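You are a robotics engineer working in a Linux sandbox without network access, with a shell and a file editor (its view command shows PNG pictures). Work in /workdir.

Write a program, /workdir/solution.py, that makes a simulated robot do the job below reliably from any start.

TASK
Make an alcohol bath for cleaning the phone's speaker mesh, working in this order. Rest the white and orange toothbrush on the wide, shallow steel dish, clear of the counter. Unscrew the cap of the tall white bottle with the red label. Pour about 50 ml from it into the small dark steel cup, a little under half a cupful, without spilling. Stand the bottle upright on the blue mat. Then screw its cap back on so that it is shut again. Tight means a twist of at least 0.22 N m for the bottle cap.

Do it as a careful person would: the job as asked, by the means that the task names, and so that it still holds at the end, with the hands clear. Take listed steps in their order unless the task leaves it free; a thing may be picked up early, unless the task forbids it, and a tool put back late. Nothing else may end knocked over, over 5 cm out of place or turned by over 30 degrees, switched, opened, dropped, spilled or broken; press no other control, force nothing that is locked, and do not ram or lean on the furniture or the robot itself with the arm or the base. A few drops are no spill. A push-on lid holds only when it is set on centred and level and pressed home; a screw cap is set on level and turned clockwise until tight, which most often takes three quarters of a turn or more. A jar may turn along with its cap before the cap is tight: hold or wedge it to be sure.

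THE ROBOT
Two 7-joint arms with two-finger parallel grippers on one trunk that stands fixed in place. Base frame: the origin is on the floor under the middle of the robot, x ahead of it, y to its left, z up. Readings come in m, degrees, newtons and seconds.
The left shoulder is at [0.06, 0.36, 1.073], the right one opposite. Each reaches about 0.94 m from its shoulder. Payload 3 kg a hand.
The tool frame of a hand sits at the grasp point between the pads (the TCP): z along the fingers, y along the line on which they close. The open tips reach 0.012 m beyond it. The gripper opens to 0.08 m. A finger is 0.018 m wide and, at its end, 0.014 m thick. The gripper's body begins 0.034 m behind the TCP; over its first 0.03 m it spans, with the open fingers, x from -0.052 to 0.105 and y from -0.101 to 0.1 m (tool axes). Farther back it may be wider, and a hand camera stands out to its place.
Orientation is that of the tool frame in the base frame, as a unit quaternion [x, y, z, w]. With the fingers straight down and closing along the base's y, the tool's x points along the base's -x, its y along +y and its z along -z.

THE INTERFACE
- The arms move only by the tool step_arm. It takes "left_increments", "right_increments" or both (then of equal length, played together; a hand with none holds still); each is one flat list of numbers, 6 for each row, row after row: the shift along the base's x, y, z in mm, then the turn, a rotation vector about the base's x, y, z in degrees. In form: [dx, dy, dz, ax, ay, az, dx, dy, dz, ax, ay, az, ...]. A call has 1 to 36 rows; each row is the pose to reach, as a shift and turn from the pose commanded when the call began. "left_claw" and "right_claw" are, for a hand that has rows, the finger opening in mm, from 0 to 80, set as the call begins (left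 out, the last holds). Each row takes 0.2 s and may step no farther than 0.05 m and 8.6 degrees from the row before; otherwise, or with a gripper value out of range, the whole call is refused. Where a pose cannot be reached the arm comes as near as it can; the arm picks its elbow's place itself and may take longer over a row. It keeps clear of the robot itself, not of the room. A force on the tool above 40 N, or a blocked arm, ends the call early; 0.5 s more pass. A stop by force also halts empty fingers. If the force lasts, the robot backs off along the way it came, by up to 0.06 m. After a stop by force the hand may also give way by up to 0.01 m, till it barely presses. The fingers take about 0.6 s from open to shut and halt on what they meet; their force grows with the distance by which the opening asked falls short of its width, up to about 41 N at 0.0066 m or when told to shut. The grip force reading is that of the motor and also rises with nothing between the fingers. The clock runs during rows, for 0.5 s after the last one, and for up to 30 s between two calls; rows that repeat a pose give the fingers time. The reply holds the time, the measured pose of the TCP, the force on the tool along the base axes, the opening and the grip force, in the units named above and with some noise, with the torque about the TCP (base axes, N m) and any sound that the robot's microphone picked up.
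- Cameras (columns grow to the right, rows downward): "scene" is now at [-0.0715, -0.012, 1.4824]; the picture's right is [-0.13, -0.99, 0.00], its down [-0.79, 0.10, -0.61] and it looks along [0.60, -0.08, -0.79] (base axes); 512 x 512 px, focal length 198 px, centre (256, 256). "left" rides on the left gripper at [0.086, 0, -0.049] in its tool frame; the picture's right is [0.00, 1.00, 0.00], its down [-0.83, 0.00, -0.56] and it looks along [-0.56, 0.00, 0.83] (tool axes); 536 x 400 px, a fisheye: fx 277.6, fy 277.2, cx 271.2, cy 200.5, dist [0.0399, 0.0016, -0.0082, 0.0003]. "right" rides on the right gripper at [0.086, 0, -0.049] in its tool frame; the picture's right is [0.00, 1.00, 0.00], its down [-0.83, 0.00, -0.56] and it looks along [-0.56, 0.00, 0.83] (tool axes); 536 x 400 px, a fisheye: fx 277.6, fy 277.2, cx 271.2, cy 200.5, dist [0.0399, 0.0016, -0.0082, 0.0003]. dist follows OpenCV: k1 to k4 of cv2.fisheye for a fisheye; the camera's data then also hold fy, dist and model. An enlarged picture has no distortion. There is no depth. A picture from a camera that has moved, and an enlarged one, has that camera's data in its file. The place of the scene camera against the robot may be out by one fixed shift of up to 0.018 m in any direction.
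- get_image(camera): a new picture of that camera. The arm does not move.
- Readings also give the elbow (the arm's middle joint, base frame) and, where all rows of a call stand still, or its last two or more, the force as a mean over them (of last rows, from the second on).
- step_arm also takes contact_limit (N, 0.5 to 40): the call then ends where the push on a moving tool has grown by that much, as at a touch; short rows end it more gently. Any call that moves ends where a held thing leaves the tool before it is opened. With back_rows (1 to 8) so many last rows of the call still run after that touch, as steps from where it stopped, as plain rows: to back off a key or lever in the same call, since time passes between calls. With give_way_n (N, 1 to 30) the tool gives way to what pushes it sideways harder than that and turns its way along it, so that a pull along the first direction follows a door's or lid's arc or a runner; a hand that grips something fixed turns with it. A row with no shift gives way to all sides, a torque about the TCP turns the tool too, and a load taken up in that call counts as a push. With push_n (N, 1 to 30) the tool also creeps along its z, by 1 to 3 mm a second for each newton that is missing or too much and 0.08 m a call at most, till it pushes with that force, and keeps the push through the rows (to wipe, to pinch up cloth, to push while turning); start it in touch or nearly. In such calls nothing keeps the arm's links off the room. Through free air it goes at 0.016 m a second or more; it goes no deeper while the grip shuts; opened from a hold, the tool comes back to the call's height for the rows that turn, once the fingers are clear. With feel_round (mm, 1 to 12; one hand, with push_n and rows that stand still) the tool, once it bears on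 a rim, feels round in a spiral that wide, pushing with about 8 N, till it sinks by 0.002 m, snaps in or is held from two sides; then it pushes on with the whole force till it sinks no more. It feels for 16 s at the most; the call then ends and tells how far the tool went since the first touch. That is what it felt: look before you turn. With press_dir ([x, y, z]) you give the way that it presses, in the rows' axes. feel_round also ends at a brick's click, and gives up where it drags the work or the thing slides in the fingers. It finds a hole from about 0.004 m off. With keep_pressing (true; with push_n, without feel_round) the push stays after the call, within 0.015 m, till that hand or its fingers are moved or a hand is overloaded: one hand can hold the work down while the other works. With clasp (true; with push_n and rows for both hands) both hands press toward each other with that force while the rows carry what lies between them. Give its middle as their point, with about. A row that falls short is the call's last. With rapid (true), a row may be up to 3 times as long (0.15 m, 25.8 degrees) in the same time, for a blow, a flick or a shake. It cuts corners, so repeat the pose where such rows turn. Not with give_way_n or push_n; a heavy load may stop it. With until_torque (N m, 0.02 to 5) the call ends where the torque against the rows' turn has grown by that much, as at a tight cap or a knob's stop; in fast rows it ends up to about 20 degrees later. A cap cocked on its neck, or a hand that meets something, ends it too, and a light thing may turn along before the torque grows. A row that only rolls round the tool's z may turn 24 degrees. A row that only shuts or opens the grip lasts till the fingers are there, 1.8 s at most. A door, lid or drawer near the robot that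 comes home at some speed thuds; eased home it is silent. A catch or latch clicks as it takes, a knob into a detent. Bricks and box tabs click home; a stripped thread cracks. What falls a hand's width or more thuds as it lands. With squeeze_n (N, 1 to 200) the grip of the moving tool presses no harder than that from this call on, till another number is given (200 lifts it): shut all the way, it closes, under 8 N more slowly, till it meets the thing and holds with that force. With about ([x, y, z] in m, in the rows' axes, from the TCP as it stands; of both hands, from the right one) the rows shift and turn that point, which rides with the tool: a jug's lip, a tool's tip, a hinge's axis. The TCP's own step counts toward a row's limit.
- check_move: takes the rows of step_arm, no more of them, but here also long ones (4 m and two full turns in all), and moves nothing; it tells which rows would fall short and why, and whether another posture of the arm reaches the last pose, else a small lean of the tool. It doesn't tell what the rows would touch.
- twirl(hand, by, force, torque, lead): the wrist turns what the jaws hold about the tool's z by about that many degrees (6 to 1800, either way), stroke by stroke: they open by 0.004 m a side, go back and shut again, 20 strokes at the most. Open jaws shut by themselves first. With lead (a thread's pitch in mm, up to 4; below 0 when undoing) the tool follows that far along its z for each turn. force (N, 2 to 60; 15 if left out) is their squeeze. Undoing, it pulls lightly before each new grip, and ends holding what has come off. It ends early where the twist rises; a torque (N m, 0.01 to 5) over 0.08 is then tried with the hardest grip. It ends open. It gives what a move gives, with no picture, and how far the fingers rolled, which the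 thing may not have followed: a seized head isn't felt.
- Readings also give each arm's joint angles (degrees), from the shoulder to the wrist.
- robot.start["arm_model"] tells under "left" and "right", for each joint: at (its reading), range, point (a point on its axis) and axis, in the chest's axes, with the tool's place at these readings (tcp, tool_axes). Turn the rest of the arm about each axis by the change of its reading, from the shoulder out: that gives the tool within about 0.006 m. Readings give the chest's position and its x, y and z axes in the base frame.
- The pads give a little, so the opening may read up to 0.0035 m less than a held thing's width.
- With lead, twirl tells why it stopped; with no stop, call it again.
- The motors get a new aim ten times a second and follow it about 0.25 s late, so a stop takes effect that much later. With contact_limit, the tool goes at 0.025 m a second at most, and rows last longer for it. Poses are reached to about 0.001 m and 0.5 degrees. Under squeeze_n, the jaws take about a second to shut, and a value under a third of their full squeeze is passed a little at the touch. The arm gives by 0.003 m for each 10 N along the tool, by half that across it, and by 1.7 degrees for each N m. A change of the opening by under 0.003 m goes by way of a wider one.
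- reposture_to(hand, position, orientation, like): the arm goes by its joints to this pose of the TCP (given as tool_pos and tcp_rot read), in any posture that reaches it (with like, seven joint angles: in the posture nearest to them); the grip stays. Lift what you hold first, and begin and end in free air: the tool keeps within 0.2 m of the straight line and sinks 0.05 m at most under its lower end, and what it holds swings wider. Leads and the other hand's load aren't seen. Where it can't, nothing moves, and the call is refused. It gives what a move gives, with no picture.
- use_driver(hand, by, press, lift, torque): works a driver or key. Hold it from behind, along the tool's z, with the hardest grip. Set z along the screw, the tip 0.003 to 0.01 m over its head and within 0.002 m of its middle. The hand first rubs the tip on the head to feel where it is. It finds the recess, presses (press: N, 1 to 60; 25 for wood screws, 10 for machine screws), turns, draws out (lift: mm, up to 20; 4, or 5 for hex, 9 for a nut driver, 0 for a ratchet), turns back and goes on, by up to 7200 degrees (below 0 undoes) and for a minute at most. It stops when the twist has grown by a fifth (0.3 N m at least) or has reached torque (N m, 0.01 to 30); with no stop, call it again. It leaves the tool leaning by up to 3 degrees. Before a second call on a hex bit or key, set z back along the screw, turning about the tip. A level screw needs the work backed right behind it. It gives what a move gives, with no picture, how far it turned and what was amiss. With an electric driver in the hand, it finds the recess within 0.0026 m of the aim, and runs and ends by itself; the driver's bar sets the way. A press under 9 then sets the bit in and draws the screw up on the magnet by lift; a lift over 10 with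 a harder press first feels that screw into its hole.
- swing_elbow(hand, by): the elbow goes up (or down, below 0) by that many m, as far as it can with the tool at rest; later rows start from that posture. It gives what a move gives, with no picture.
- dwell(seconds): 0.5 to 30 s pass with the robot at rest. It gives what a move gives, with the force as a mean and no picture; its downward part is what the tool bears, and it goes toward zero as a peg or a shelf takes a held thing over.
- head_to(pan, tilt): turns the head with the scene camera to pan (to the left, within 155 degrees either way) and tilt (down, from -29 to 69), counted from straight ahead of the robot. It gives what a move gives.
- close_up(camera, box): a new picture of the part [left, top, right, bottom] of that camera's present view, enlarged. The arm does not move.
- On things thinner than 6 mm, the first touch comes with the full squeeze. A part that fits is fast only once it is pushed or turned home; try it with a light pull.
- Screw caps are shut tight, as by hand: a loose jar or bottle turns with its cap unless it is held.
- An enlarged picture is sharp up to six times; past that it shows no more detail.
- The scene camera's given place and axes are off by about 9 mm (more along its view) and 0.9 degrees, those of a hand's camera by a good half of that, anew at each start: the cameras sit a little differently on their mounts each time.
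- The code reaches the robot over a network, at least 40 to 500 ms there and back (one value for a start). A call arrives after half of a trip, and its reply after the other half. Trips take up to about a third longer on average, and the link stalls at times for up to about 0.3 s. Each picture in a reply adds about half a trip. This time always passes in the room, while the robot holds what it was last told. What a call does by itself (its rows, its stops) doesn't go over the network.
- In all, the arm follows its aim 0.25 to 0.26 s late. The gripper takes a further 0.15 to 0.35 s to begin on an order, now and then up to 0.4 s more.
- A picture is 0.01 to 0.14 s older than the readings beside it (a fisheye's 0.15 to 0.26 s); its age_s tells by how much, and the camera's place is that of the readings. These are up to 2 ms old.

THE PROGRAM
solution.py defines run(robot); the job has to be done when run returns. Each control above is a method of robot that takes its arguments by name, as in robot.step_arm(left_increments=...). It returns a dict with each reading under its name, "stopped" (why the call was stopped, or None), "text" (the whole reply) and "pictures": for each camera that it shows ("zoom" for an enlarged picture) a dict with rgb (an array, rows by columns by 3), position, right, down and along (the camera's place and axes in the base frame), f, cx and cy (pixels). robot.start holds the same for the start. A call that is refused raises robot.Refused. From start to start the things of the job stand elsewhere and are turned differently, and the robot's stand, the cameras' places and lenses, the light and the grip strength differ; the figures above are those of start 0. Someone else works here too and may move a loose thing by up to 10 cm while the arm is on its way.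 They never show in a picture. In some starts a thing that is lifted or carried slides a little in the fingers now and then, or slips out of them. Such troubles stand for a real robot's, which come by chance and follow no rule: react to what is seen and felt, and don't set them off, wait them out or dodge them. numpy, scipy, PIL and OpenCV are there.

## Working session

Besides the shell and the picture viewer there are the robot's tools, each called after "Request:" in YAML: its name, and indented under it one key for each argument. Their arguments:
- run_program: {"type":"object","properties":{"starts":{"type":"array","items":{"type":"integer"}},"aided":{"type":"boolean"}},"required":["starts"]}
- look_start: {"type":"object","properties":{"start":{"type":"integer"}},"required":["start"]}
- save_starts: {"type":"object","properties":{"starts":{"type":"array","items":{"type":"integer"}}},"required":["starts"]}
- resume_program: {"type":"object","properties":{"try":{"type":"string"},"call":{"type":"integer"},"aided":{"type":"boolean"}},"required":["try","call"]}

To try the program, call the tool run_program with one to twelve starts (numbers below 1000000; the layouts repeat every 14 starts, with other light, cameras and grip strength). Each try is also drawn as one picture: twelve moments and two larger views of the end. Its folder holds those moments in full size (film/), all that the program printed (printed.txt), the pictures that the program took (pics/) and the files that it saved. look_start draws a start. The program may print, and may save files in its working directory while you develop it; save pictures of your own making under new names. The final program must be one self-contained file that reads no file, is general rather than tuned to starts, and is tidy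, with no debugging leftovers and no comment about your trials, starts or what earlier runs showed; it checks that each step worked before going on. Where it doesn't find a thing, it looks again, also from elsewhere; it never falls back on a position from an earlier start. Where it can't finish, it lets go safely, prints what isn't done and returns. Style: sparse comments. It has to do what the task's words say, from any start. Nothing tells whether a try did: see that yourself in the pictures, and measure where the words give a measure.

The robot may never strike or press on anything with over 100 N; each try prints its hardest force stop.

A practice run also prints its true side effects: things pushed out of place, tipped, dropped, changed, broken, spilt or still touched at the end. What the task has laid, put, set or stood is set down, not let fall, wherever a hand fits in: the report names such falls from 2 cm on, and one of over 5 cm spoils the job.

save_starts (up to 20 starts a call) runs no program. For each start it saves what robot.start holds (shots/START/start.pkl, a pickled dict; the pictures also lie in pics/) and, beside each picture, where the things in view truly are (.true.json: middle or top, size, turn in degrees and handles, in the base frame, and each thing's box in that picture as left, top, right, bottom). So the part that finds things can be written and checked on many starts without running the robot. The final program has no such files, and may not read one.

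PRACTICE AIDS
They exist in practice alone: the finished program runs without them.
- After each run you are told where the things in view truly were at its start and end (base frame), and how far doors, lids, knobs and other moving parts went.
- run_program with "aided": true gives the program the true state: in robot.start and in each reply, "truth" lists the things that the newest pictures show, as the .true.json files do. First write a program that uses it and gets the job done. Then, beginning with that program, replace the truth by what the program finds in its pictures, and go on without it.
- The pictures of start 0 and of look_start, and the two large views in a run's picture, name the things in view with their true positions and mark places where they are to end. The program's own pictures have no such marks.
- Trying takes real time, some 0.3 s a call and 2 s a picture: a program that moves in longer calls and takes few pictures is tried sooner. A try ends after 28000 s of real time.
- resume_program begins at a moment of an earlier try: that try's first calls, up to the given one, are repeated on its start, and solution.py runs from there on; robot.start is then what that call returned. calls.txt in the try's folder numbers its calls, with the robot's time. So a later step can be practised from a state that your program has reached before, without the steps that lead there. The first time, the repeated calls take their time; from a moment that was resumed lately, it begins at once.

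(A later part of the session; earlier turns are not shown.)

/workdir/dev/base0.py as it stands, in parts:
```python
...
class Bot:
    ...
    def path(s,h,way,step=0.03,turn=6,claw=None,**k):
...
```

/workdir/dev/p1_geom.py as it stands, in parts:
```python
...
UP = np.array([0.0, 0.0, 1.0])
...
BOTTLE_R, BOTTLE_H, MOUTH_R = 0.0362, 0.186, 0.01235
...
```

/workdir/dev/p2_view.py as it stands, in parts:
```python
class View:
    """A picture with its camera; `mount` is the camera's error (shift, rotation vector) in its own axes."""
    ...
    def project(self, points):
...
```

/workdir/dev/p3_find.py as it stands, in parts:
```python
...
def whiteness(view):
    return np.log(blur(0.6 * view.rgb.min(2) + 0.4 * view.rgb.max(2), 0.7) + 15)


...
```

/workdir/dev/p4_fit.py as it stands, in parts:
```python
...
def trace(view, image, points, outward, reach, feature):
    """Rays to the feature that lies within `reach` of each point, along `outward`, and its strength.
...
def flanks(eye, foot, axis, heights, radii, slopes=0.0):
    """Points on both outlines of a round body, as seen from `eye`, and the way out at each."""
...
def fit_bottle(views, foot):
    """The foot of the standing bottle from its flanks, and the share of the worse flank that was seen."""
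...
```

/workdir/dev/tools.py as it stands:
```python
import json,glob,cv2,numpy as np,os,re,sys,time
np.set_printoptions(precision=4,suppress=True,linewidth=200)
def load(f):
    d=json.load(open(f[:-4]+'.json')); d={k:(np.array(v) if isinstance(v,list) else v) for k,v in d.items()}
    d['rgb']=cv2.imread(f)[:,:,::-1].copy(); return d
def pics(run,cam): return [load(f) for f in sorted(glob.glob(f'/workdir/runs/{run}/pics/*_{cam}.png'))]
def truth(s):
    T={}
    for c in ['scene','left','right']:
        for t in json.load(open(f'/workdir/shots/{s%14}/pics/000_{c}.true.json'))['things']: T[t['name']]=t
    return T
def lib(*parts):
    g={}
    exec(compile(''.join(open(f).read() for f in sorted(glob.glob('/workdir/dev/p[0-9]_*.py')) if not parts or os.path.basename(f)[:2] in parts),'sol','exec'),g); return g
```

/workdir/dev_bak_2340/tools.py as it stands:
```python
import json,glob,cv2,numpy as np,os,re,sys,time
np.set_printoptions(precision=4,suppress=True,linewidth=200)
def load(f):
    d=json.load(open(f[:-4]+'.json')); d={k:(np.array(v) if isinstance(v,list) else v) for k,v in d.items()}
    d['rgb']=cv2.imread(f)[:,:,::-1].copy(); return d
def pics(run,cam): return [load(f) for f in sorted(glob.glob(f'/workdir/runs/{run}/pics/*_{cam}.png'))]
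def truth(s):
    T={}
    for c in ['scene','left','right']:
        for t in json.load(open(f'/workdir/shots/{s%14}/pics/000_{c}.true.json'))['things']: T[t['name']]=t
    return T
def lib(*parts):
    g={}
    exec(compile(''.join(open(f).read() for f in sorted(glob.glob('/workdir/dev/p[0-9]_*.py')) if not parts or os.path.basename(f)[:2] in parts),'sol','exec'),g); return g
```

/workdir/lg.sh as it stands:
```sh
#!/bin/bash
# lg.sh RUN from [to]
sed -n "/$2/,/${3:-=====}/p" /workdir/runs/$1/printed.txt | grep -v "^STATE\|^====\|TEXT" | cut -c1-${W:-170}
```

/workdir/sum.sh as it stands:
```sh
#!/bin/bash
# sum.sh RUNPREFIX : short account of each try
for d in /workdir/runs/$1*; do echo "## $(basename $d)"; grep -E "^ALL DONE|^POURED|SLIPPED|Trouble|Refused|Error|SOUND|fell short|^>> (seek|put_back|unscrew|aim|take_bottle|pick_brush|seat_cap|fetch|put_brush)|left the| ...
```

Request:
run_program:
  starts: [13,20,21,22,23,24,25,26]
  aided: true

```text
start 13: the program ran to its end; ended at 563 s after 224 calls; force stops 0; side effects: none; picture: runs/018_start13/film.png
truly, at the start (base frame, m): toothbrush middle [0.456, 0.033, 0.809], turned -113.0 degrees; steel parts dish middle [0.75, 0.11, 0.821], turned -90.0 degrees; alcohol bottle middle [0.495, -0.188, 0.893], turned 132.0 degrees; steel rinse cup middle [0.521, -0.449, 0.826], turned 175.0 degrees; silicone repair mat middle [0.528, 0.137, 0.802], turned -90.0 degrees; bottle cap middle [0.495, -0.188, 0.98], turned 132.0 degrees; black wrapper middle [0.587, -0.199, 0.8]; red lead middle [0.626, -0.298, 0.805]; microfibre cloth middle [0.587, -0.125, 0.805]; camera module middle [0.625, -0.149, 0.806], turned -115.0 degrees; battery pack middle [0.675, -0.326, 0.815], turned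 -37.0 degrees; short lead middle [0.682, -0.283, 0.803]; old battery middle [0.64, -0.132, 0.802], turned -124.0 degrees; teal phone middle [0.706, -0.214, 0.806], turned -89.0 degrees; main board middle [0.5, -0.53, 0.801], turned -78.0 degrees; sim tray middle [0.621, 0.136, 0.803], turned -100.0 degrees
truly, at the end (base frame, m): toothbrush middle [0.776, 0.098, 0.835], turned 162.0 degrees; steel parts dish middle [0.75, 0.11, 0.821], turned -90.0 degrees; alcohol bottle middle [0.526, 0.134, 0.895], turned 151.0 degrees; steel rinse cup middle [0.521, -0.449, 0.826], turned 175.0 degrees; silicone repair mat middle [0.528, 0.137, 0.802], turned -90.0 degrees; bottle cap middle [0.526, 0.134, 0.982], turned 124.0 degrees; sim tray middle [0.621, 0.136, 0.803], turned -100.0 degrees; pink screwdriver middle [0.648, 0.068, 0.806], turned 83.0 degrees; sim card middle [0.621, 0.137, 0.803], turned -101.0 degrees; pink swivel cap middle [0.655, 0.123, 0.808], turned to -0.0 degrees (shut 0.0, open 360.0); glue tube middle [0.658, -0.049, 0.809], turned -165.0 degrees; pry pick middle [0.521, 0.243, 0.802], turned -80.0 degrees; phone back cover middle [0.63, 0.223, 0.808], turned 94.0 degrees; tape roll middle [0.708, 0.004, 0.816], turned -31.0 degrees; microfibre cloth middle [0.587, -0.125, 0.805]; old battery middle [0.64, -0.132, 0.802], turned -124.0 degrees
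truly, parts that move: pink swivel cap turns from 0 (shut) to 360 (open) degrees: -0 at the start, -0 to -0 on the way, -0 at the end
=========================================================================================================================================================================================================================================================================================================================================================================================================================================================================================================================================================================================================================================================================================================================================================================================================================================================================================================================================================================================================================================================================================================================================================================================================================================================================================================================================================================================================================================================================================================================================================================================================================================================================================================================================================================================================================================================================================================================================================================================================================================================================================================================================================================================================================================================================================================================================================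==========================================================================================================================================================================================================================================

start 20: the program ran to its end; ended at 222 s after 130 calls; force stops 0; side effects: none; picture: runs/018_start20/film.png
truly, at the start (base frame, m): toothbrush middle [0.506, -0.017, 0.809], turned -113.0 degrees; steel parts dish middle [0.8, 0.06, 0.821], turned -90.0 degrees; alcohol bottle middle [0.553, -0.226, 0.893], turned 9.0 degrees; steel rinse cup middle [0.56, -0.355, 0.826], turned -60.0 degrees; silicone repair mat middle [0.578, 0.087, 0.802], turned -90.0 degrees; bottle cap middle [0.553, -0.226, 0.98], turned 9.0 degrees; speaker mesh middle [0.56, -0.355, 0.805], turned -60.0 degrees; red lead middle [0.676, -0.348, 0.805]; battery pack middle [0.725, -0.376, 0.815], turned -37.0 degrees; black wrapper middle [0.637, -0.249, 0.8]; pry pick middle [0.571, 0.193, 0.802], turned -80.0 degrees; short lead middle [0.732, -0.333, 0.803]; sim tray middle [0.671, 0.086, 0.803], turned -100.0 degrees; pink swivel cap middle [0.705, 0.073, 0.808], turned to -0.0 degrees (shut 0.0, open 360.0); phone back cover middle [0.68, 0.173, 0.808], turned 94.0 degrees; pink screwdriver middle [0.698, 0.018, 0.806], turned 83.0 degrees
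truly, at the end (base frame, m): toothbrush middle [0.832, 0.046, 0.837], turned 160.0 degrees; steel parts dish middle [0.8, 0.06, 0.821], turned -90.0 degrees; alcohol bottle middle [0.553, -0.226, 0.893], turned 9.0 degrees; steel rinse cup middle [0.56, -0.355, 0.826], turned -60.0 degrees; silicone repair mat middle [0.578, 0.087, 0.802], turned -90.0 degrees; bottle cap middle [0.553, -0.226, 0.98], turned 9.0 degrees; speaker mesh middle [0.56, -0.355, 0.805], turned -60.0 degrees; pry pick middle [0.571, 0.193, 0.802], turned -80.0 degrees; opened phone middle [0.519, 0.34, 0.81], turned -80.0 degrees; used display pouch middle [0.618, 0.338, 0.805], turned 169.0 degrees; black wrapper middle [0.637, -0.249, 0.8]; phone back cover middle [0.68, 0.173, 0.808], turned 94.0 degrees; red lead middle [0.676, -0.348, 0.805]; microfibre cloth middle [0.637, -0.175, 0.805]; sim card middle [0.671, 0.087, 0.803], turned -101.0 degrees; camera module middle [0.675, -0.199, 0.806], turned -115.0 degrees
truly, parts that move: pink swivel cap turns from 0 (shut) to 360 (open) degrees: -0 at the start, -0 to -0 on the way, -0 at the end; green swivel cap turns from 0 (shut) to 360 (open) degrees: 0 at the start, 0 to 0 on the way, 0 at the end
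================================================================================================================================================================================================================================================================================================================================================================================================================================================================================================================================================================================================================================================================================================================================================================================================================================================================================================================================================================================================================================================================================================================================================================================================================================================================================================================================================================================================================================================================================================================================================================================================================================================================================================================================================================================================================================================================================================================================================================================================================================================================================================================================================================================================================================================================================================================================================================================================================================================================================================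===================================================================================================

start 21: the program ran to its end; ended at 544 s after 236 calls; force stops 0; side effects: none; picture: runs/018_start21/film.png
truly, at the start (base frame, m): toothbrush middle [0.506, -0.017, 0.809], turned -113.0 degrees; steel parts dish middle [0.8, 0.06, 0.821], turned -90.0 degrees; alcohol bottle middle [0.501, -0.328, 0.893], turned 71.0 degrees; steel rinse cup middle [0.594, -0.492, 0.826], turned -153.0 degrees; silicone repair mat middle [0.578, 0.087, 0.802], turned -90.0 degrees; bottle cap middle [0.501, -0.328, 0.98], turned 71.0 degrees; red lead middle [0.676, -0.348, 0.805]; black wrapper middle [0.637, -0.249, 0.8]; main board middle [0.55, -0.58, 0.801], turned -78.0 degrees; sim tray middle [0.671, 0.086, 0.803], turned -100.0 degrees; pink screwdriver middle [0.698, 0.018, 0.806], turned 83.0 degrees; pink swivel cap middle [0.705, 0.073, 0.808], turned to -0.0 degrees (shut 0.0, open 360.0); glue tube middle [0.708, -0.099, 0.809], turned -165.0 degrees; battery pack middle [0.726, -0.376, 0.815], turned -37.0 degrees; pry pick middle [0.571, 0.193, 0.802], turned -80.0 degrees; microfibre cloth middle [0.638, -0.174, 0.805]
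truly, at the end (base frame, m): toothbrush middle [0.833, 0.046, 0.837], turned 160.0 degrees; steel parts dish middle [0.8, 0.06, 0.821], turned -90.0 degrees; alcohol bottle middle [0.574, 0.083, 0.895], turned 101.0 degrees; steel rinse cup middle [0.594, -0.492, 0.826], turned -153.0 degrees; silicone repair mat middle [0.578, 0.087, 0.802], turned -90.0 degrees; bottle cap middle [0.574, 0.083, 0.982], turned -103.0 degrees; sim tray middle [0.672, 0.086, 0.803], turned -99.0 degrees; pink screwdriver middle [0.698, 0.018, 0.806], turned 83.0 degrees; sim card middle [0.671, 0.087, 0.803], turned -101.0 degrees; pink swivel cap middle [0.705, 0.073, 0.808], turned to 0.0 degrees (shut 0.0, open 360.0); glue tube middle [0.708, -0.099, 0.809], turned -165.0 degrees; pry pick middle [0.572, 0.193, 0.802], turned -80.0 degrees; tape roll middle [0.758, -0.046, 0.816], turned -31.0 degrees; phone back cover middle [0.68, 0.173, 0.808], turned 94.0 degrees; microfibre cloth middle [0.638, -0.174, 0.805]; opened phone middle [0.519, 0.34, 0.81], turned -80.0 degrees
truly, parts that move: pink swivel cap turns from 0 (shut) to 360 (open) degrees: -0 at the start, -0 to -0 on the way, 0 at the end
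================================================================================================================================================================================================================================================================================================================================================================================================================================================================================================================================================================================================================================================================================================================================================================================================================================================================================================================================================================================================================================================================================================================================================================================================================================================================================================================================================================================================================================================================================================================================================================================================================================================================================================================================================================================================================================================================================================================================================================================================================================================================================================================================================================================================================================================================================================================================================================================================================================================================================================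===================================================================================================

start 22: the program ran to its end; ended at 524 s after 218 calls; force stops 0; side effects: none; picture: runs/018_start22/film.png
truly, at the start (base frame, m): toothbrush middle [0.506, 0.033, 0.809], turned -113.0 degrees; steel parts dish middle [0.8, 0.11, 0.821], turned -90.0 degrees; alcohol bottle middle [0.516, -0.173, 0.893], turned -114.0 degrees; steel rinse cup middle [0.494, -0.304, 0.826], turned 15.0 degrees; silicone repair mat middle [0.578, 0.137, 0.802], turned -90.0 degrees; bottle cap middle [0.516, -0.173, 0.98], turned -114.0 degrees; pry pick middle [0.571, 0.243, 0.802], turned -80.0 degrees; phone back cover middle [0.68, 0.223, 0.808], turned 94.0 degrees; sim tray middle [0.671, 0.136, 0.803], turned -100.0 degrees; pink swivel cap middle [0.705, 0.123, 0.808], turned to -0.0 degrees (shut 0.0, open 360.0); pink screwdriver middle [0.698, 0.068, 0.806], turned 83.0 degrees; used display pouch middle [0.618, 0.387, 0.806], turned 169.0 degrees; opened phone middle [0.519, 0.39, 0.811], turned -80.0 degrees; tape roll middle [0.758, 0.004, 0.816], turned -31.0 degrees; lens blister middle [0.762, 0.343, 0.802], turned -93.0 degrees; spare camera lens middle [0.767, 0.343, 0.802], turned -93.0 degrees
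truly, at the end (base frame, m): toothbrush middle [0.826, 0.098, 0.835], turned 163.0 degrees; steel parts dish middle [0.8, 0.11, 0.821], turned -90.0 degrees; alcohol bottle middle [0.577, 0.136, 0.895], turned -94.0 degrees; steel rinse cup middle [0.494, -0.304, 0.826], turned 15.0 degrees; silicone repair mat middle [0.578, 0.137, 0.802], turned -90.0 degrees; bottle cap middle [0.577, 0.136, 0.982], turned -129.0 degrees; sim tray middle [0.672, 0.136, 0.803], turned -99.0 degrees; sim card middle [0.671, 0.137, 0.803], turned -101.0 degrees; pink screwdriver middle [0.698, 0.068, 0.806], turned 83.0 degrees; pink swivel cap middle [0.705, 0.123, 0.808], turned to 0.0 degrees (shut 0.0, open 360.0); glue tube middle [0.708, -0.049, 0.809], turned -165.0 degrees; pry pick middle [0.572, 0.243, 0.802], turned -80.0 degrees; tape roll middle [0.758, 0.004, 0.816], turned -31.0 degrees; phone back cover middle [0.68, 0.224, 0.808], turned 94.0 degrees; microfibre cloth middle [0.638, -0.124, 0.805]; opened phone middle [0.519, 0.39, 0.809], turned -80.0 degrees
truly, parts that move: pink swivel cap turns from 0 (shut) to 360 (open) degrees: -0 at the start, -0 to -0 on the way, 0 at the end
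================================================================================================================================================================================================================================================================================================================================================================================================================================================================================================================================================================================================================================================================================================================================================================================================================================================================================================================================================================================================================================================================================================================================================================================================================================================================================================================================================================================================================================================================================================================================================================================================================================================================================================================================================================================================================================================================================================================================================================================================================================================================================================================================================================================================================================================================================================================================================================================================================================================================================================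===================================================================================================

start 23: the program ran to its end; ended at 541 s after 232 calls; force stops 0; side effects: none; picture: runs/018_start23/film.png
truly, at the start (base frame, m): toothbrush middle [0.556, 0.033, 0.809], turned -113.0 degrees; steel parts dish middle [0.85, 0.11, 0.821], turned -90.0 degrees; alcohol bottle middle [0.571, -0.182, 0.893], turned 39.0 degrees; steel rinse cup middle [0.588, -0.412, 0.826], turned -75.0 degrees; silicone repair mat middle [0.628, 0.137, 0.802], turned -90.0 degrees; bottle cap middle [0.571, -0.182, 0.98], turned 39.0 degrees; speaker mesh middle [0.588, -0.412, 0.805], turned -75.0 degrees; red lead middle [0.726, -0.298, 0.805]; battery pack middle [0.775, -0.326, 0.815], turned -37.0 degrees; black wrapper middle [0.687, -0.199, 0.8]; short lead middle [0.782, -0.283, 0.803]; main board middle [0.6, -0.53, 0.801], turned -78.0 degrees; camera module middle [0.725, -0.149, 0.806], turned -115.0 degrees; microfibre cloth middle [0.687, -0.125, 0.805]; sim tray middle [0.721, 0.136, 0.803], turned -100.0 degrees; teal phone middle [0.806, -0.214, 0.806], turned -89.0 degrees
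truly, at the end (base frame, m): toothbrush middle [0.875, 0.097, 0.835], turned 163.0 degrees; steel parts dish middle [0.85, 0.11, 0.821], turned -90.0 degrees; alcohol bottle middle [0.626, 0.137, 0.895], turned 70.0 degrees; steel rinse cup middle [0.588, -0.412, 0.826], turned -75.0 degrees; silicone repair mat middle [0.628, 0.137, 0.802], turned -90.0 degrees; bottle cap middle [0.626, 0.137, 0.982], turned -133.0 degrees; sim tray middle [0.721, 0.136, 0.803], turned -100.0 degrees; sim card middle [0.721, 0.137, 0.803], turned -101.0 degrees; pink screwdriver middle [0.748, 0.068, 0.806], turned 83.0 degrees; pink swivel cap middle [0.755, 0.123, 0.808], turned to -0.0 degrees (shut 0.0, open 360.0); pry pick middle [0.621, 0.243, 0.802], turned -80.0 degrees; glue tube middle [0.758, -0.049, 0.809], turned -165.0 degrees; tape roll middle [0.808, 0.004, 0.816], turned -31.0 degrees; phone back cover middle [0.73, 0.223, 0.808], turned 94.0 degrees; microfibre cloth middle [0.687, -0.125, 0.805]; opened phone middle [0.569, 0.39, 0.81], turned -80.0 degrees
truly, parts that move: pink swivel cap turns from 0 (shut) to 360 (open) degrees: -0 at the start, -0 to -0 on the way, -0 at the end
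================================================================================================================================================================================================================================================================================================================================================================================================================================================================================================================================================================================================================================================================================================================================================================================================================================================================================================================================================================================================================================================================================================================================================================================================================================================================================================================================================================================================================================================================================================================================================================================================================================================================================================================================================================================================================================================================================================================================================================================================================================================================================================================================================================================================================================================================================================================================================================================================================================================================================================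===================================================================================================

start 24: the program ran to its end; ended at 558 s after 218 calls; force stops 0; side effects: none; picture: runs/018_start24/film.png
truly, at the start (base frame, m): toothbrush middle [0.556, 0.033, 0.809], turned -113.0 degrees; steel parts dish middle [0.85, 0.11, 0.821], turned -90.0 degrees; alcohol bottle middle [0.597, -0.227, 0.893], turned 112.0 degrees; steel rinse cup middle [0.538, -0.451, 0.826], turned 113.0 degrees; silicone repair mat middle [0.628, 0.137, 0.802], turned -90.0 degrees; bottle cap middle [0.597, -0.227, 0.98], turned 112.0 degrees; speaker mesh middle [0.538, -0.451, 0.805], turned 113.0 degrees; main board middle [0.6, -0.53, 0.801], turned -78.0 degrees; red lead middle [0.726, -0.298, 0.805]; battery pack middle [0.776, -0.326, 0.815], turned -37.0 degrees; black wrapper middle [0.687, -0.199, 0.8]; microfibre cloth middle [0.688, -0.124, 0.805]; pliers middle [0.6, -0.658, 0.808], turned -10.0 degrees; teal phone middle [0.806, -0.214, 0.806], turned -89.0 degrees
truly, at the end (base frame, m): toothbrush middle [0.876, 0.099, 0.835], turned 164.0 degrees; steel parts dish middle [0.85, 0.11, 0.821], turned -90.0 degrees; alcohol bottle middle [0.621, 0.135, 0.895], turned 148.0 degrees; steel rinse cup middle [0.538, -0.451, 0.826], turned 113.0 degrees; silicone repair mat middle [0.628, 0.137, 0.802], turned -90.0 degrees; bottle cap middle [0.621, 0.135, 0.982], turned -50.0 degrees; sim tray middle [0.721, 0.136, 0.803], turned -100.0 degrees; pink screwdriver middle [0.748, 0.068, 0.806], turned 83.0 degrees; sim card middle [0.721, 0.137, 0.803], turned -101.0 degrees; pink swivel cap middle [0.755, 0.123, 0.808], turned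 to -0.0 degrees (shut 0.0, open 360.0); glue tube middle [0.758, -0.049, 0.809], turned -165.0 degrees; pry pick middle [0.621, 0.243, 0.802], turned -80.0 degrees; tape roll middle [0.808, 0.004, 0.816], turned -31.0 degrees; microfibre cloth middle [0.688, -0.124, 0.805]; phone back cover middle [0.73, 0.223, 0.808], turned 94.0 degrees; old battery middle [0.74, -0.132, 0.802], turned -124.0 degrees
truly, parts that move: pink swivel cap turns from 0 (shut) to 360 (open) degrees: -0 at the start, -0 to -0 on the way, -0 at the end
==================================================================================================================================================================================================================================================================================================================================================================================================================================================================================================================================================================================================================================================================================================================================================================================================================================================================================================================================================================================================================================================================================================================================================================================================================================================================================================================================================================================================================================================================================================================================================================================================================================================================================================================================================================================================================================================================================================================================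=================================================================================================================================================================================================================================================================================================================================================================================================================================================================================================================================================================================================================================================================

start 25: the program ran to its end; ended at 572 s after 230 calls; force stops 0; side effects: none; picture: runs/018_start25/film.png
truly, at the start (base frame, m): toothbrush middle [0.506, -0.017, 0.809], turned -113.0 degrees; steel parts dish middle [0.8, 0.06, 0.821], turned -90.0 degrees; alcohol bottle middle [0.549, -0.292, 0.893], turned -131.0 degrees; steel rinse cup middle [0.655, -0.516, 0.826], turned 70.0 degrees; silicone repair mat middle [0.578, 0.087, 0.802], turned -90.0 degrees; bottle cap middle [0.549, -0.292, 0.98], turned -131.0 degrees; red lead middle [0.676, -0.348, 0.805]; black wrapper middle [0.637, -0.249, 0.8]; battery pack middle [0.726, -0.376, 0.815], turned -37.0 degrees; main board middle [0.55, -0.58, 0.801], turned -78.0 degrees; microfibre cloth middle [0.638, -0.174, 0.805]; camera module middle [0.675, -0.199, 0.806], turned -115.0 degrees
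truly, at the end (base frame, m): toothbrush middle [0.832, 0.046, 0.837], turned 160.0 degrees; steel parts dish middle [0.8, 0.06, 0.821], turned -90.0 degrees; alcohol bottle middle [0.574, 0.084, 0.895], turned -104.0 degrees; steel rinse cup middle [0.655, -0.516, 0.826], turned 70.0 degrees; silicone repair mat middle [0.578, 0.087, 0.802], turned -90.0 degrees; bottle cap middle [0.574, 0.084, 0.982], turned 55.0 degrees; sim tray middle [0.671, 0.086, 0.803], turned -100.0 degrees; pink screwdriver middle [0.698, 0.018, 0.806], turned 83.0 degrees; sim card middle [0.671, 0.087, 0.803], turned -101.0 degrees; pink swivel cap middle [0.705, 0.073, 0.808], turned to -0.0 degrees (shut 0.0, open 360.0); glue tube middle [0.708, -0.099, 0.809], turned -165.0 degrees; pry pick middle [0.571, 0.193, 0.802], turned -80.0 degrees; tape roll middle [0.758, -0.046, 0.816], turned -31.0 degrees; microfibre cloth middle [0.638, -0.174, 0.805]; phone back cover middle [0.68, 0.173, 0.808], turned 94.0 degrees; opened phone middle [0.519, 0.34, 0.81], turned -80.0 degrees
truly, parts that move: pink swivel cap turns from 0 (shut) to 360 (open) degrees: -0 at the start, -0 to -0 on the way, -0 at the end; third left small parts cabinet drawer slides from 0 (shut) to 125 (open) mm: 0 at the start, 0 to 0 on the way, 0 at the end; second left small parts cabinet drawer slides from 0 (shut) to 125 (open) mm: 0 at the start, 0 to 0 on the way, 0 at the end
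================================================================================================================================================================================================================================================================================================================================================================================================================================================================================================================================================================================================================================================================================================================================================================================================================================================================================================================================================================================================================================================================================================================================================================================================================================================================================================================================================================================================================================================================================================================================================================================================================================================================================================================================================================================================================================================================================================================================================================================================================================================================================================================================================================================================================================================================================================================================================================================================================================================================================================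===================================================================================================

start 26: the program ran to its end; ended at 632 s after 231 calls; force stops 0; side effects: none; picture: runs/018_start26/film.png
truly, at the start (base frame, m): toothbrush middle [0.506, 0.033, 0.809], turned -113.0 degrees; steel parts dish middle [0.8, 0.11, 0.821], turned -90.0 degrees; alcohol bottle middle [0.517, -0.193, 0.893], turned -111.0 degrees; steel rinse cup middle [0.59, -0.432, 0.826], turned 87.0 degrees; silicone repair mat middle [0.578, 0.137, 0.802], turned -90.0 degrees; bottle cap middle [0.517, -0.193, 0.98], turned -111.0 degrees; sim tray middle [0.671, 0.136, 0.803], turned -100.0 degrees; pink swivel cap middle [0.705, 0.123, 0.808], turned to -0.0 degrees (shut 0.0, open 360.0); pink screwdriver middle [0.698, 0.068, 0.806], turned 83.0 degrees; phone back cover middle [0.68, 0.223, 0.808], turned 94.0 degrees; pry pick middle [0.571, 0.243, 0.802], turned -80.0 degrees; tape roll middle [0.758, 0.004, 0.816], turned -31.0 degrees; glue tube middle [0.708, -0.049, 0.809], turned -165.0 degrees; microfibre cloth middle [0.638, -0.124, 0.805]; red lead middle [0.676, -0.298, 0.805]; used display pouch middle [0.618, 0.387, 0.806], turned 169.0 degrees
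truly, at the end (base frame, m): toothbrush middle [0.833, 0.098, 0.837], turned 164.0 degrees; steel parts dish middle [0.8, 0.11, 0.821], turned -90.0 degrees; alcohol bottle middle [0.581, 0.141, 0.895], turned -96.0 degrees; steel rinse cup middle [0.59, -0.432, 0.826], turned 87.0 degrees; silicone repair mat middle [0.578, 0.137, 0.802], turned -90.0 degrees; bottle cap middle [0.581, 0.141, 0.982], turned -112.0 degrees; sim tray middle [0.671, 0.136, 0.803], turned -99.0 degrees; sim card middle [0.671, 0.137, 0.803], turned -101.0 degrees; pink screwdriver middle [0.698, 0.068, 0.806], turned 83.0 degrees; pink swivel cap middle [0.705, 0.123, 0.808], turned to -0.0 degrees (shut 0.0, open 360.0); pry pick middle [0.571, 0.243, 0.802], turned -80.0 degrees; glue tube middle [0.708, -0.049, 0.809], turned -165.0 degrees; tape roll middle [0.758, 0.004, 0.816], turned -31.0 degrees; phone back cover middle [0.68, 0.224, 0.808], turned 94.0 degrees; microfibre cloth middle [0.638, -0.124, 0.805]; opened phone middle [0.519, 0.39, 0.809], turned -80.0 degrees
truly, parts that move: pink swivel cap turns from 0 (shut) to 360 (open) degrees: -0 at the start, -0 to -0 on the way, -0 at the end
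================================================================================================================================================================================================================================================================================================================================================================================================================================================================================================================================================================================================================================================================================================================================================================================================================================================================================================================================================================================================================================================================================================================================================================================================================================================================================================================================================================================================================================================================================================================================================================================================================================================================================================================================================================================================================================================================================================================================================================================================================================================================================================================================================================================================================================================================================================================================================================================================================================================================================================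===================================================================================================
```

```bash
cd /workdir; ./sum.sh 018; ./lg.sh 018_start20 '>> open_bottle' | head -120
```

```text
## 018_start13
pick_brush;put_brush;take_bottle;unscrew; -441.0 off;aim (81.0000);POURED 46.4 42.9 2.4 89.5;seat_cap; , tilt: [-8.2, 51.9]; sank; 222.0 tight;DONE 46.442459780162274;
89/90 74/75 
## 018_start20
pick_brush;put_brush;take_bottle;seek (right,bottle);seek (right,bottle);seek (right,bottle);seek (right,bottle);seek (right,bottle);seek (right,bottle); raise Trouble('the bottle could not be gripped');<run_path>.Trouble: the bottle could not be gripped;

## 018_start21
pick_brush;put_brush;take_bottle;seek (right,bottle);unscrew; -271.0 off;aim (81.0000);POURED 56.5 52.6 2.41 90.5;seat_cap; , tilt: [-7.3, 53.0]; 232.0 tight;DONE 56.498879821422726;
75/75 
## 018_start22
pick_brush;put_brush;take_bottle;unscrew; -441.0 off;aim (81.0000);POURED 57.1 57.1 2.42 90.0;seat_cap; sank; 262.0 tight;DONE 57.13347780649977;
115/116 76/76 
## 018_start23
pick_brush;put_brush;take_bottle;unscrew; -271.0 off;aim (81.0000);POURED 52.1 55.8 2.42 90.0;seat_cap; sank; 251.0 tight;DONE 52.0767210587236;
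73/74 77/76 
## 018_start24
pick_brush;put_brush;take_bottle;unscrew; -271.0 off;aim (81.0000);POURED 54.6 49.4 2.42 90.0;seat_cap; sank; 252.0 tight;DONE 54.59937988338774;
115/116 75/76 
## 018_start25
pick_brush;put_brush;take_bottle;unscrew; -271.0 off;aim (81.0000);POURED 54.0 55.8 2.43 90.0;seat_cap; 232.0 tight;DONE 53.96764353947047;
72/75 76/76 
## 018_start26
pick_brush;put_brush;take_bottle;unscrew; -441.0 off;aim (81.0000);POURED 42.7 53.9 2.41 90.0;POURED 48.9 50.0 2.41 90.0;seat_cap; sank; 262.0 tight;DONE 48.939453428683706;
73/74 
>> open_bottle ()
>> take_bottle ()
   [40] find_rings (([ 0.5576 -0.3565  0.8522],0.8119),([ 0.7151 -0.274   0.8522],0.4445),([ 0.6611 -0.271   0.8522],0.4236),([ 0.5831 -0.202   0.8522],0.3872))
   [41] find_ring ([ 0.558  -0.3561  0.8522],1.0000)
  SPOT cup True [ 0.558  -0.3561  0.8002] true ([0.56, -0.355, 0.826], 0, -60.0) ERR [-2.  -1.1]
   [42] fit_bottle ([ 0.5499 -0.2297  0.8002],1.0000)
  SPOT bottle True [ 0.5499 -0.2297  0.8002] true ([0.553, -0.226, 0.893], 0, 9.0) ERR [-3.1 -3.7]
43 82s reposture_to r [0.462, -0.3178, 1.0701] q [0, -36, -7, 166, 97, 45, 52] F [-0.4, 0.6, -0.1] w 0.08 
   [44] fit_bottle ([ 0.55   -0.2276  0.8002],0.4250)
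   [44] find_bottle ([ 0.5699 -0.2047  0.8002],0.8204)
   [44] fit_bottle ([ 0.5544 -0.22    0.8002],0.5000)
  SPOT bottle True [ 0.5544 -0.22    0.8002] true ([0.553, -0.226, 0.893], 0, 9.0) ERR [1.4 6. ]
45 85s step_arm r [0.4671, -0.3079, 0.9155] q [-1, 10, -17, 163, 117, 89, 8] F [1.3, 0.2, 0.3] w 0.08 
   [46] fit_bottle ([ 0.55   -0.2284  0.8002],0.7250)
  SPOT bottle True [ 0.55   -0.2284  0.8002] true ([0.553, -0.226, 0.893], 0, 9.0) ERR [-3.  -2.4]
47 87s step_arm r [0.5005, -0.2764, 0.9149] q [3, 12, -13, 159, 125, 86, 9] F [0.1, -0.1, -0.6] w 0.08 
   [48] fit_bottle ([ 0.5506 -0.2283  0.8002],0.4500)
   [48] find_bottle ([ 0.615  -0.1134  0.8002],0.1912)
  SPOT bottle False [ 0.55   -0.2284  0.8002] true ([0.553, -0.226, 0.893], 0, 9.0) ERR None
>> back_out (0)
49 88s step_arm r [0.5005, -0.2764, 0.9149] q [3, 12, -13, 159, 125, 86, 9] F [-0.7, -0.3, -0.5] w 0.08 
50 91s step_arm r [0.5011, -0.2767, 1.0701] q [4, -21, -10, 163, 121, 64, 30] F [0.4, -0.1, 0.6] w 0.08 
<< back_out None
>> seek (right,bottle)
51 92s step_arm r [0.5011, -0.2767, 1.07] q [4, -21, -10, 163, 121, 64, 30] F [0.0, 0.3, 0.0] w 0.08 
52 98s step_arm r [0.4516, -0.2544, 1.109] q [8, -22, 6, 134, 2, 76, -2] F [-0.6, -0.4, 0.5] w 0.08 
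54 101s step_arm r [0.4918, -0.3112, 1.1088] q [10, -18, -1, 131, -6, 72, -44] F [-0.7, -0.6, 0.2] w 0.08 
   [55] fit_bottle ([ 0.5507 -0.2279  0.8002],0.8875)
  SPOT bottle True [ 0.5507 -0.2279  0.8002] true ([0.553, -0.226, 0.893], 0, 9.0) ERR [-2.3 -1.9]
<< seek None
56 104s reposture_to r [0.4627, -0.3155, 1.0701] q [-1, -35, -6, 166, 97, 46, 52] F [-0.8, -0.4, 0.9] w 0.08 
58 dwell 1 [-0.03, -0.19, 0.0] [0.22, -0.03, -0.2]
   [59] fit_bottle ([ 0.5541 -0.2203  0.8002],0.5500)
  SPOT bottle True [ 0.5541 -0.2203  0.8002] true ([0.553, -0.226, 0.893], 0, 9.0) ERR [1.1 5.7]
60 109s step_arm r [0.4665, -0.3079, 0.9158] q [-1, 9, -17, 163, 118, 89, 8] F [1.3, 0.2, 0.1] w 0.08 
   [61] fit_bottle ([ 0.5501 -0.2282  0.8002],0.7250)
  SPOT bottle True [ 0.5501 -0.2282  0.8002] true ([0.553, -0.226, 0.893], 0, 9.0) ERR [-2.9 -2.2]
62 111s step_arm r [0.5015, -0.2767, 0.9145] q [2, 12, -12, 159, 125, 86, 10] F [0.3, 0.9, 0.0] w 0.08 
   [63] fit_bottle ([ 0.5504 -0.228   0.8002],0.4500)
   [63] find_bottle ([ 0.6201 -0.1032  0.8002],0.2020)
  SPOT bottle False [ 0.5501 -0.2282  0.8002] true ([0.553, -0.226, 0.893], 0, 9.0) ERR None
>> back_out (0)
64 112s step_arm r [0.5014, -0.2767, 0.9145] q [2, 12, -12, 159, 125, 86, 10] F [-0.8, -0.9, -0.2] w 0.08 
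65 115s step_arm r [0.5017, -0.2765, 1.0703] q [3, -21, -10, 163, 121, 65, 30] F [0.3, 0.3, 0.8] w 0.08 
<< back_out None
>> seek (right,bottle)
66 116s step_arm r [0.5017, -0.2765, 1.0703] q [3, -21, -10, 163, 121, 65, 30] F [-0.3, 0.1, -0.1] w 0.08 
67 122s step_arm r [0.4517, -0.2546, 1.1083] q [7, -22, 7, 134, 2, 76, -2] F [-0.1, 0.2, 0.7] w 0.08 
69 125s step_arm r [0.4919, -0.3124, 1.1088] q [9, -18, -1, 131, -6, 72, -44] F [0.4, 0.7, 0.6] w 0.08 
71 dwell 1 [-0.1, -0.14, 0.01] [0.09, -0.04, 0.1]
   [72] fit_bottle ([ 0.5505 -0.2279  0.8002],0.8500)
  SPOT bottle True [ 0.5505 -0.2279  0.8002] true ([0.553, -0.226, 0.893], 0, 9.0) ERR [-2.5 -1.9]
<< seek None
73 130s reposture_to r [0.4629, -0.3159, 1.07] q [0, -35, -7, 166, 98, 45, 52] F [0.1, 0.0, -0.6] w 0.08 
75 dwell 1 [-0.01, -0.02, -0.05] [0.0, 0.19, -0.08]
   [76] fit_bottle ([ 0.5526 -0.223   0.8002],0.2750)
   [76] find_bottle ([ 0.5705 -0.2029  0.8002],0.7938)
   [76] fit_bottle ([ 0.5551 -0.2187  0.8002],0.5250)
  SPOT bottle True [ 0.5551 -0.2187  0.8002] true ([0.553, -0.226, 0.893], 0, 9.0) ERR [2.1 7.3]
77 135s step_arm r [0.4676, -0.3066, 0.9152] q [-1, 10, -17, 163, 117, 89, 8] F [-0.4, 0.6, 0.5] w 0.08 
   [78] fit_bottle ([ 0.55   -0.2282  0.8002],0.7250)
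  SPOT bottle True [ 0.55   -0.2282  0.8002] true ([0.553, -0.226, 0.893], 0, 9.0) ERR [-3.  -2.2]
79 137s step_arm r [0.5013, -0.2761, 0.9159] q [3, 12, -13, 159, 125, 86, 10] F [0.4, 0.4, 0.5] w 0.08 
   [80] fit_bottle ([ 0.5507 -0.2282  0.8002],0.4750)
   [80] find_bottle ([ 0.605  -0.1132  0.8002],0.2147)
  SPOT bottle False [ 0.55   -0.2282  0.8002] true ([0.553, -0.226, 0.893], 0, 9.0) ERR None
>> back_out (0)
81 138s step_arm r [0.5013, -0.2761, 0.9159] q [3, 12, -13, 159, 125, 86, 10] F [-0.3, -0.5, -0.3] w 0.08 
82 141s step_arm r [0.501, -0.277, 1.0694] q [4, -21, -11, 163, 120, 65, 30] F [-0.4, 1.1, 0.0] w 0.08 
<< back_out None
>> seek (right,bottle)
83 142s step_arm r [0.5012, -0.2769, 1.0706] q [4, -21, -11, 163, 120, 64, 30] F [0.8, 0.9, -0.5] w 0.08 
84 148s step_arm r [0.4517, -0.2546, 1.108] q [8, -22, 6, 134, 2, 76, -2] F [-0.6, -0.3, 0.5] w 0.08 
86 151s step_arm r [0.4921, -0.3116, 1.1087] q [10, -18, -1, 131, -6, 72, -44] F [-0.3, -0.1, -0.3] w 0.08 
88 dwell 1 [0.06, -0.14, 0.02] [-0.15, -0.09, -0.01]
   [89] fit_bottle ([ 0.5503 -0.2281  0.8002],0.8750)
  SPOT bottle True [ 0.5503 -0.2281  0.8002] true ([0.553, -0.226, 0.893], 0, 9.0) ERR [-2.7 -2.1]
<< seek None
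90 156s reposture_to r [0.4626, -0.3166, 1.0702] q [0, -35, -7, 166, 97, 45, 52] F [-1.1, -0.1, -0.7] w 0.08 
   [91] fit_bottle ([ 0.554  -0.2212  0.8002],0.3500)
   [91] find_bottle ([ 0.5653 -0.2081  0.8002],0.7862)
   [91] fit_bottle ([ 0.555  -0.2195  0.8002],0.5250)
  SPOT bottle True [ 0.555  -0.2195  0.8002] true ([0.553, -0.226, 0.893], 0, 9.0) ERR [2.  6.5]
92 159s step_arm r [0.4675, -0.3064, 0.9154] q [-1, 10, -17, 163, 117, 89, 8] F [0.6, 0.2, 0.1] w 0.08 
   [93] fit_bottle ([ 0.5501 -0.2285  0.8002],0.7750)
  SPOT bottle True [ 0.5501 -0.2285  0.8002] true ([0.553, -0.226, 0.893], 0, 9.0) ERR [-2.9 -2.5]
94 161s step_arm r [0.5014, -0.2768, 0.9153] q [3, 12, -13, 159, 125, 86, 10] F [0.1, -0.4, 0.8] w 0.08 
   [95] fit_bottle ([ 0.5506 -0.2281  0.8002],0.4750)
   [95] find_bottle ([ 0.6201 -0.1035  0.8002],0.2056)
  SPOT bottle False [ 0.5501 -0.2285  0.8002] true ([0.553, -0.226, 0.893], 0, 9.0) ERR None
>> back_out (0)
96 162s step_arm r [0.5014, -0.2768, 0.9153] q [3, 12, -13, 159, 125, 86, 10] F [0.1, 0.3, -0.2] w 0.08 
97 165s step_arm r [0.5008, -0.2774, 1.0697] q [4, -21, -10, 163, 120, 65, 30] F [0.3, 0.3, 0.3] w 0.08 
<< back_out None
>> seek (right,bottle)
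98 166s step_arm r [0.5008, -0.2775, 1.0708] q [4, -21, -10, 163, 120, 65, 30] F [-1.0, 1.1, 0.0] w 0.08 
99 172s step_arm r [0.4517, -0.254, 1.1086] q [8, -22, 7, 134, 2, 76, -2] F [0.2, -0.9, -0.1] w 0.08 
101 175s step_arm r [0.4926, -0.3121, 1.1077] q [10, -18, -1, 131, -6, 72, -44] F [0.0, -0.3, 0.4] w 0.08 
   [102] fit_bottle ([ 0.5506 -0.228   0.8002],0.8500)
  SPOT bottle True [ 0.5506 -0.228   0.8002] true ([0.553, -0.226, 0.893], 0, 9.0) ERR [-2.4 -2. ]
<< seek None
103 178s reposture_to r [0.4633, -0.3163, 1.0699] q [-1, -35, -6, 166, 97, 45, 52] F [-0.1, -0.1, 1.1] w 0.08 
   [104] fit_bottle ([ 0.5525 -0.2235  0.8002],0.2750)
   [104] find_bottle ([ 0.5656 -0.208   0.8002],0.8045)
   [104] fit_bottle ([ 0.5545 -0.22    0.8002],0.5500)
  SPOT bottle True [ 0.5545 -0.22    0.8002] true ([0.553, -0.226, 0.893], 0, 9.0) ERR [1.5 6. ]
105 181s step_arm r [0.465, -0.3066, 0.9156] q [-1, 10, -17, 163, 117, 89, 8] F [-0.7, -0.4, -0.1] w 0.08 
   [106] fit_bottle ([ 0.55   -0.2282  0.8002],0.7000)
  SPOT bottle True [ 0.55   -0.2282  0.8002] true ([0.553, -0.226, 0.893], 0, 9.0) ERR [-3.  -2.2]
107 183s step_arm r [0.5032, -0.2768, 0.9146] q [2, 12, -12, 158, 125, 86, 9] F [0.6, 0.0, 0.0] w 0.08 
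   [108] fit_bottle ([ 0.5509 -0.2282  0.8002],0.4500)
   [108] find_bottle ([ 0.615  -0.1082  0.8002],0.2018)
  SPOT bottle False [ 0.55   -0.2282  0.8002] true ([0.553, -0.226, 0.893], 0, 9.0) ERR None
>> back_out (0)
109 185s step_arm r [0.5031, -0.2768, 0.9147] q [2, 12, -12, 158, 125, 86, 9] F [-0.2, 0.3, -0.4] w 0.08 
110 188s step_arm r [0.5031, -0.2774, 1.0704] q [3, -21, -10, 162, 121, 65, 30] F [1.5, 0.3, -0.4] w 0.08 
<< back_out None
>> seek (right,bottle)
111 189s step_arm r [0.5032, -0.2775, 1.0704] q [3, -21, -10, 162, 121, 65, 30] F [0.1, -0.9, 0.2] w 0.08 
112 194s step_arm r [0.4512, -0.2543, 1.1088] q [7, -22, 7, 134, 2, 76, -2] F [-0.1, 0.5, -0.7] w 0.08 
```

```bash
cd /workdir && ls runs/018_start20/pics | head -40 | tr '\n' ' '; cat > dev/t13.py <<'EOF'
import sys; sys.path.insert(0,'dev')
from tools import *
g=lib('p1','p2','p3','p4'); globals().update(g)
run='018_start20'
txt=open(f'runs/{run}/printed.txt').read()
m=re.findall(r'calibrate \(\[(.*?)\]',txt); mount=np.array(m[-1].split(),float); print(mount)
P=[d for d in pics(run,'right') if abs(d['along'][2])<0.9][:9]
ims=[]
for d in P:
    v=View(d,'right',mount); foot=np.array([0.5505,-0.228,0.8002]); print(d['position'],d['along'],fit_bottle([v],foot))
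    h=np.linspace(0.012,0.13,40); im=d['rgb'][:,:,::-1].copy()
    pts,out=flanks(v.eye,foot,UP,h,np.full(40,BOTTLE_R)); _,st=trace(v,whiteness(v),pts,out,0.002,'fall')
    for (x,y),s in zip(v.project(pts),st): cv2.circle(im,(int(x),int(y)),1,(0,255,0) if s>0.06 else (0,0,255),-1)
    ims.append(im)
ims=ims[1:5]
cv2.imwrite('v/a.png',np.vstack([np.hstack(ims[i:i+2]) for i in range(0,len(ims),2)]))
EOF
python3 dev/t13.py
```

```text
000_left.json 000_left.png 000_right.json 000_right.png 000_scene.json 000_scene.png 002_left.json 002_left.png 003_right.json 003_right.png 006_left.json 006_left.png 007_right.json 007_right.png 009_left.json 009_left.png 010_right.json 010_right.png 013_right.json 013_right.png 015_left.json 015_left.png 016_right.json 016_right.png 019_left.json 019_left.png 020_right.json 020_right.png 021_zoom.json 021_zoom.png 024_left.json 024_left.png 027_left.json 027_left.png 036_left.json 036_left.png 045_left.json 045_left.png 047_left.json 047_left.png [ 0.0016 -0.      0.0024 -0.0001  0.0044  0.0021]
[ 0.517  -0.3514  1.1782] [ 0.5608 -0.0005 -0.828 ] (array([ 0.5506, -0.2296,  0.8002]), 0.975)
[ 0.5253 -0.2365  1.1605] [ 0.3127 -0.3117 -0.8972] (array([ 0.5605, -0.2218,  0.8002]), 0.0)
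[ 0.2967 -0.2909  1.1738] [ 0.6306 -0.0005 -0.7761] (array([ 0.5463, -0.2286,  0.8002]), 1.0)
[ 0.5386 -0.4342  1.1605] [ 0.2495  0.3585 -0.8996] (array([ 0.5514, -0.2325,  0.8002]), 0.95)
[ 0.5386 -0.4342  1.1605] [ 0.2494  0.3585 -0.8996] (array([ 0.5514, -0.2326,  0.8002]), 0.95)
[ 0.4494 -0.33    1.1684] [ 0.4112  0.4113 -0.8135] (array([ 0.5512, -0.2256,  0.8002]), 0.35)
[ 0.4315 -0.3438  1.0019] [ 0.5828  0.5883 -0.5605] (array([ 0.5499, -0.2285,  0.8002]), 0.7)
[ 0.4653 -0.3119  1.0016] [ 0.5814  0.5847 -0.5658] (array([ 0.5506, -0.2283,  0.8002]), 0.45)
[ 0.3753 -0.2757  1.1703] [ 0.4209  0.1146 -0.8999] (array([ 0.548 , -0.2282,  0.8002]), 0.85)
```

View /workdir/v/a.png

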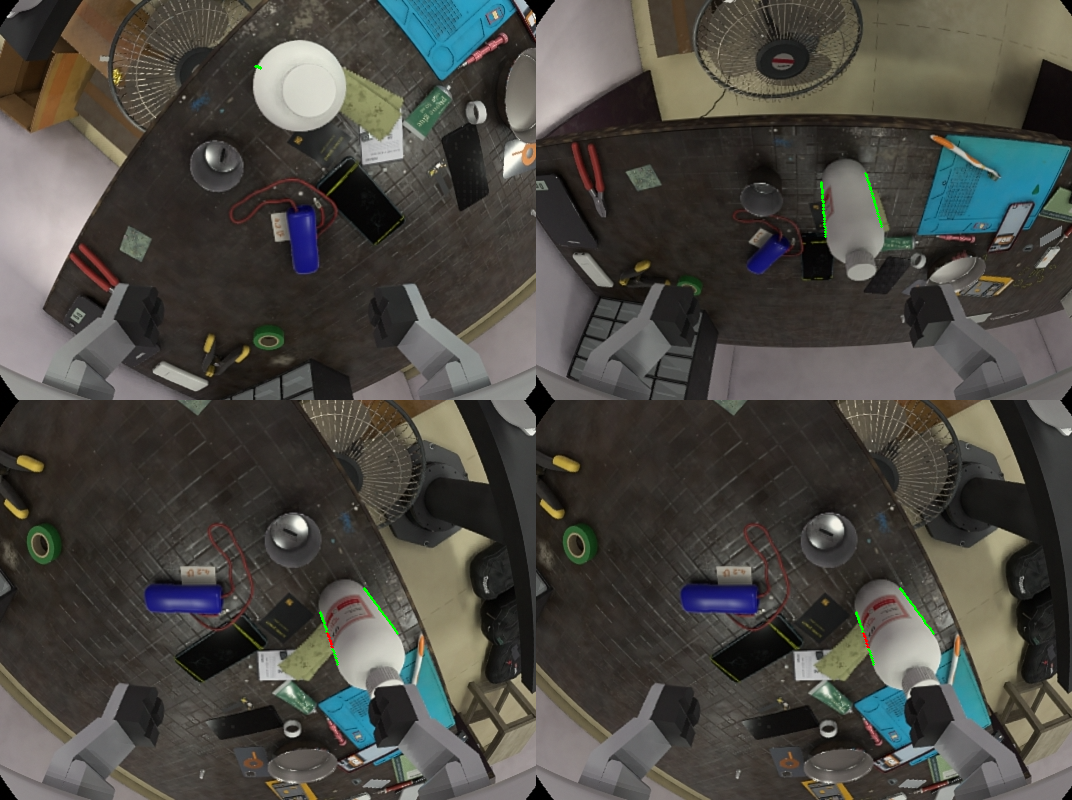

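```bash
cd /workdir && sed -i 's/ims=ims\[1:5\]/ims=ims[5:9]/' dev/t13.py && python3 dev/t13.py >/dev/null
```

```text
(no output)
```

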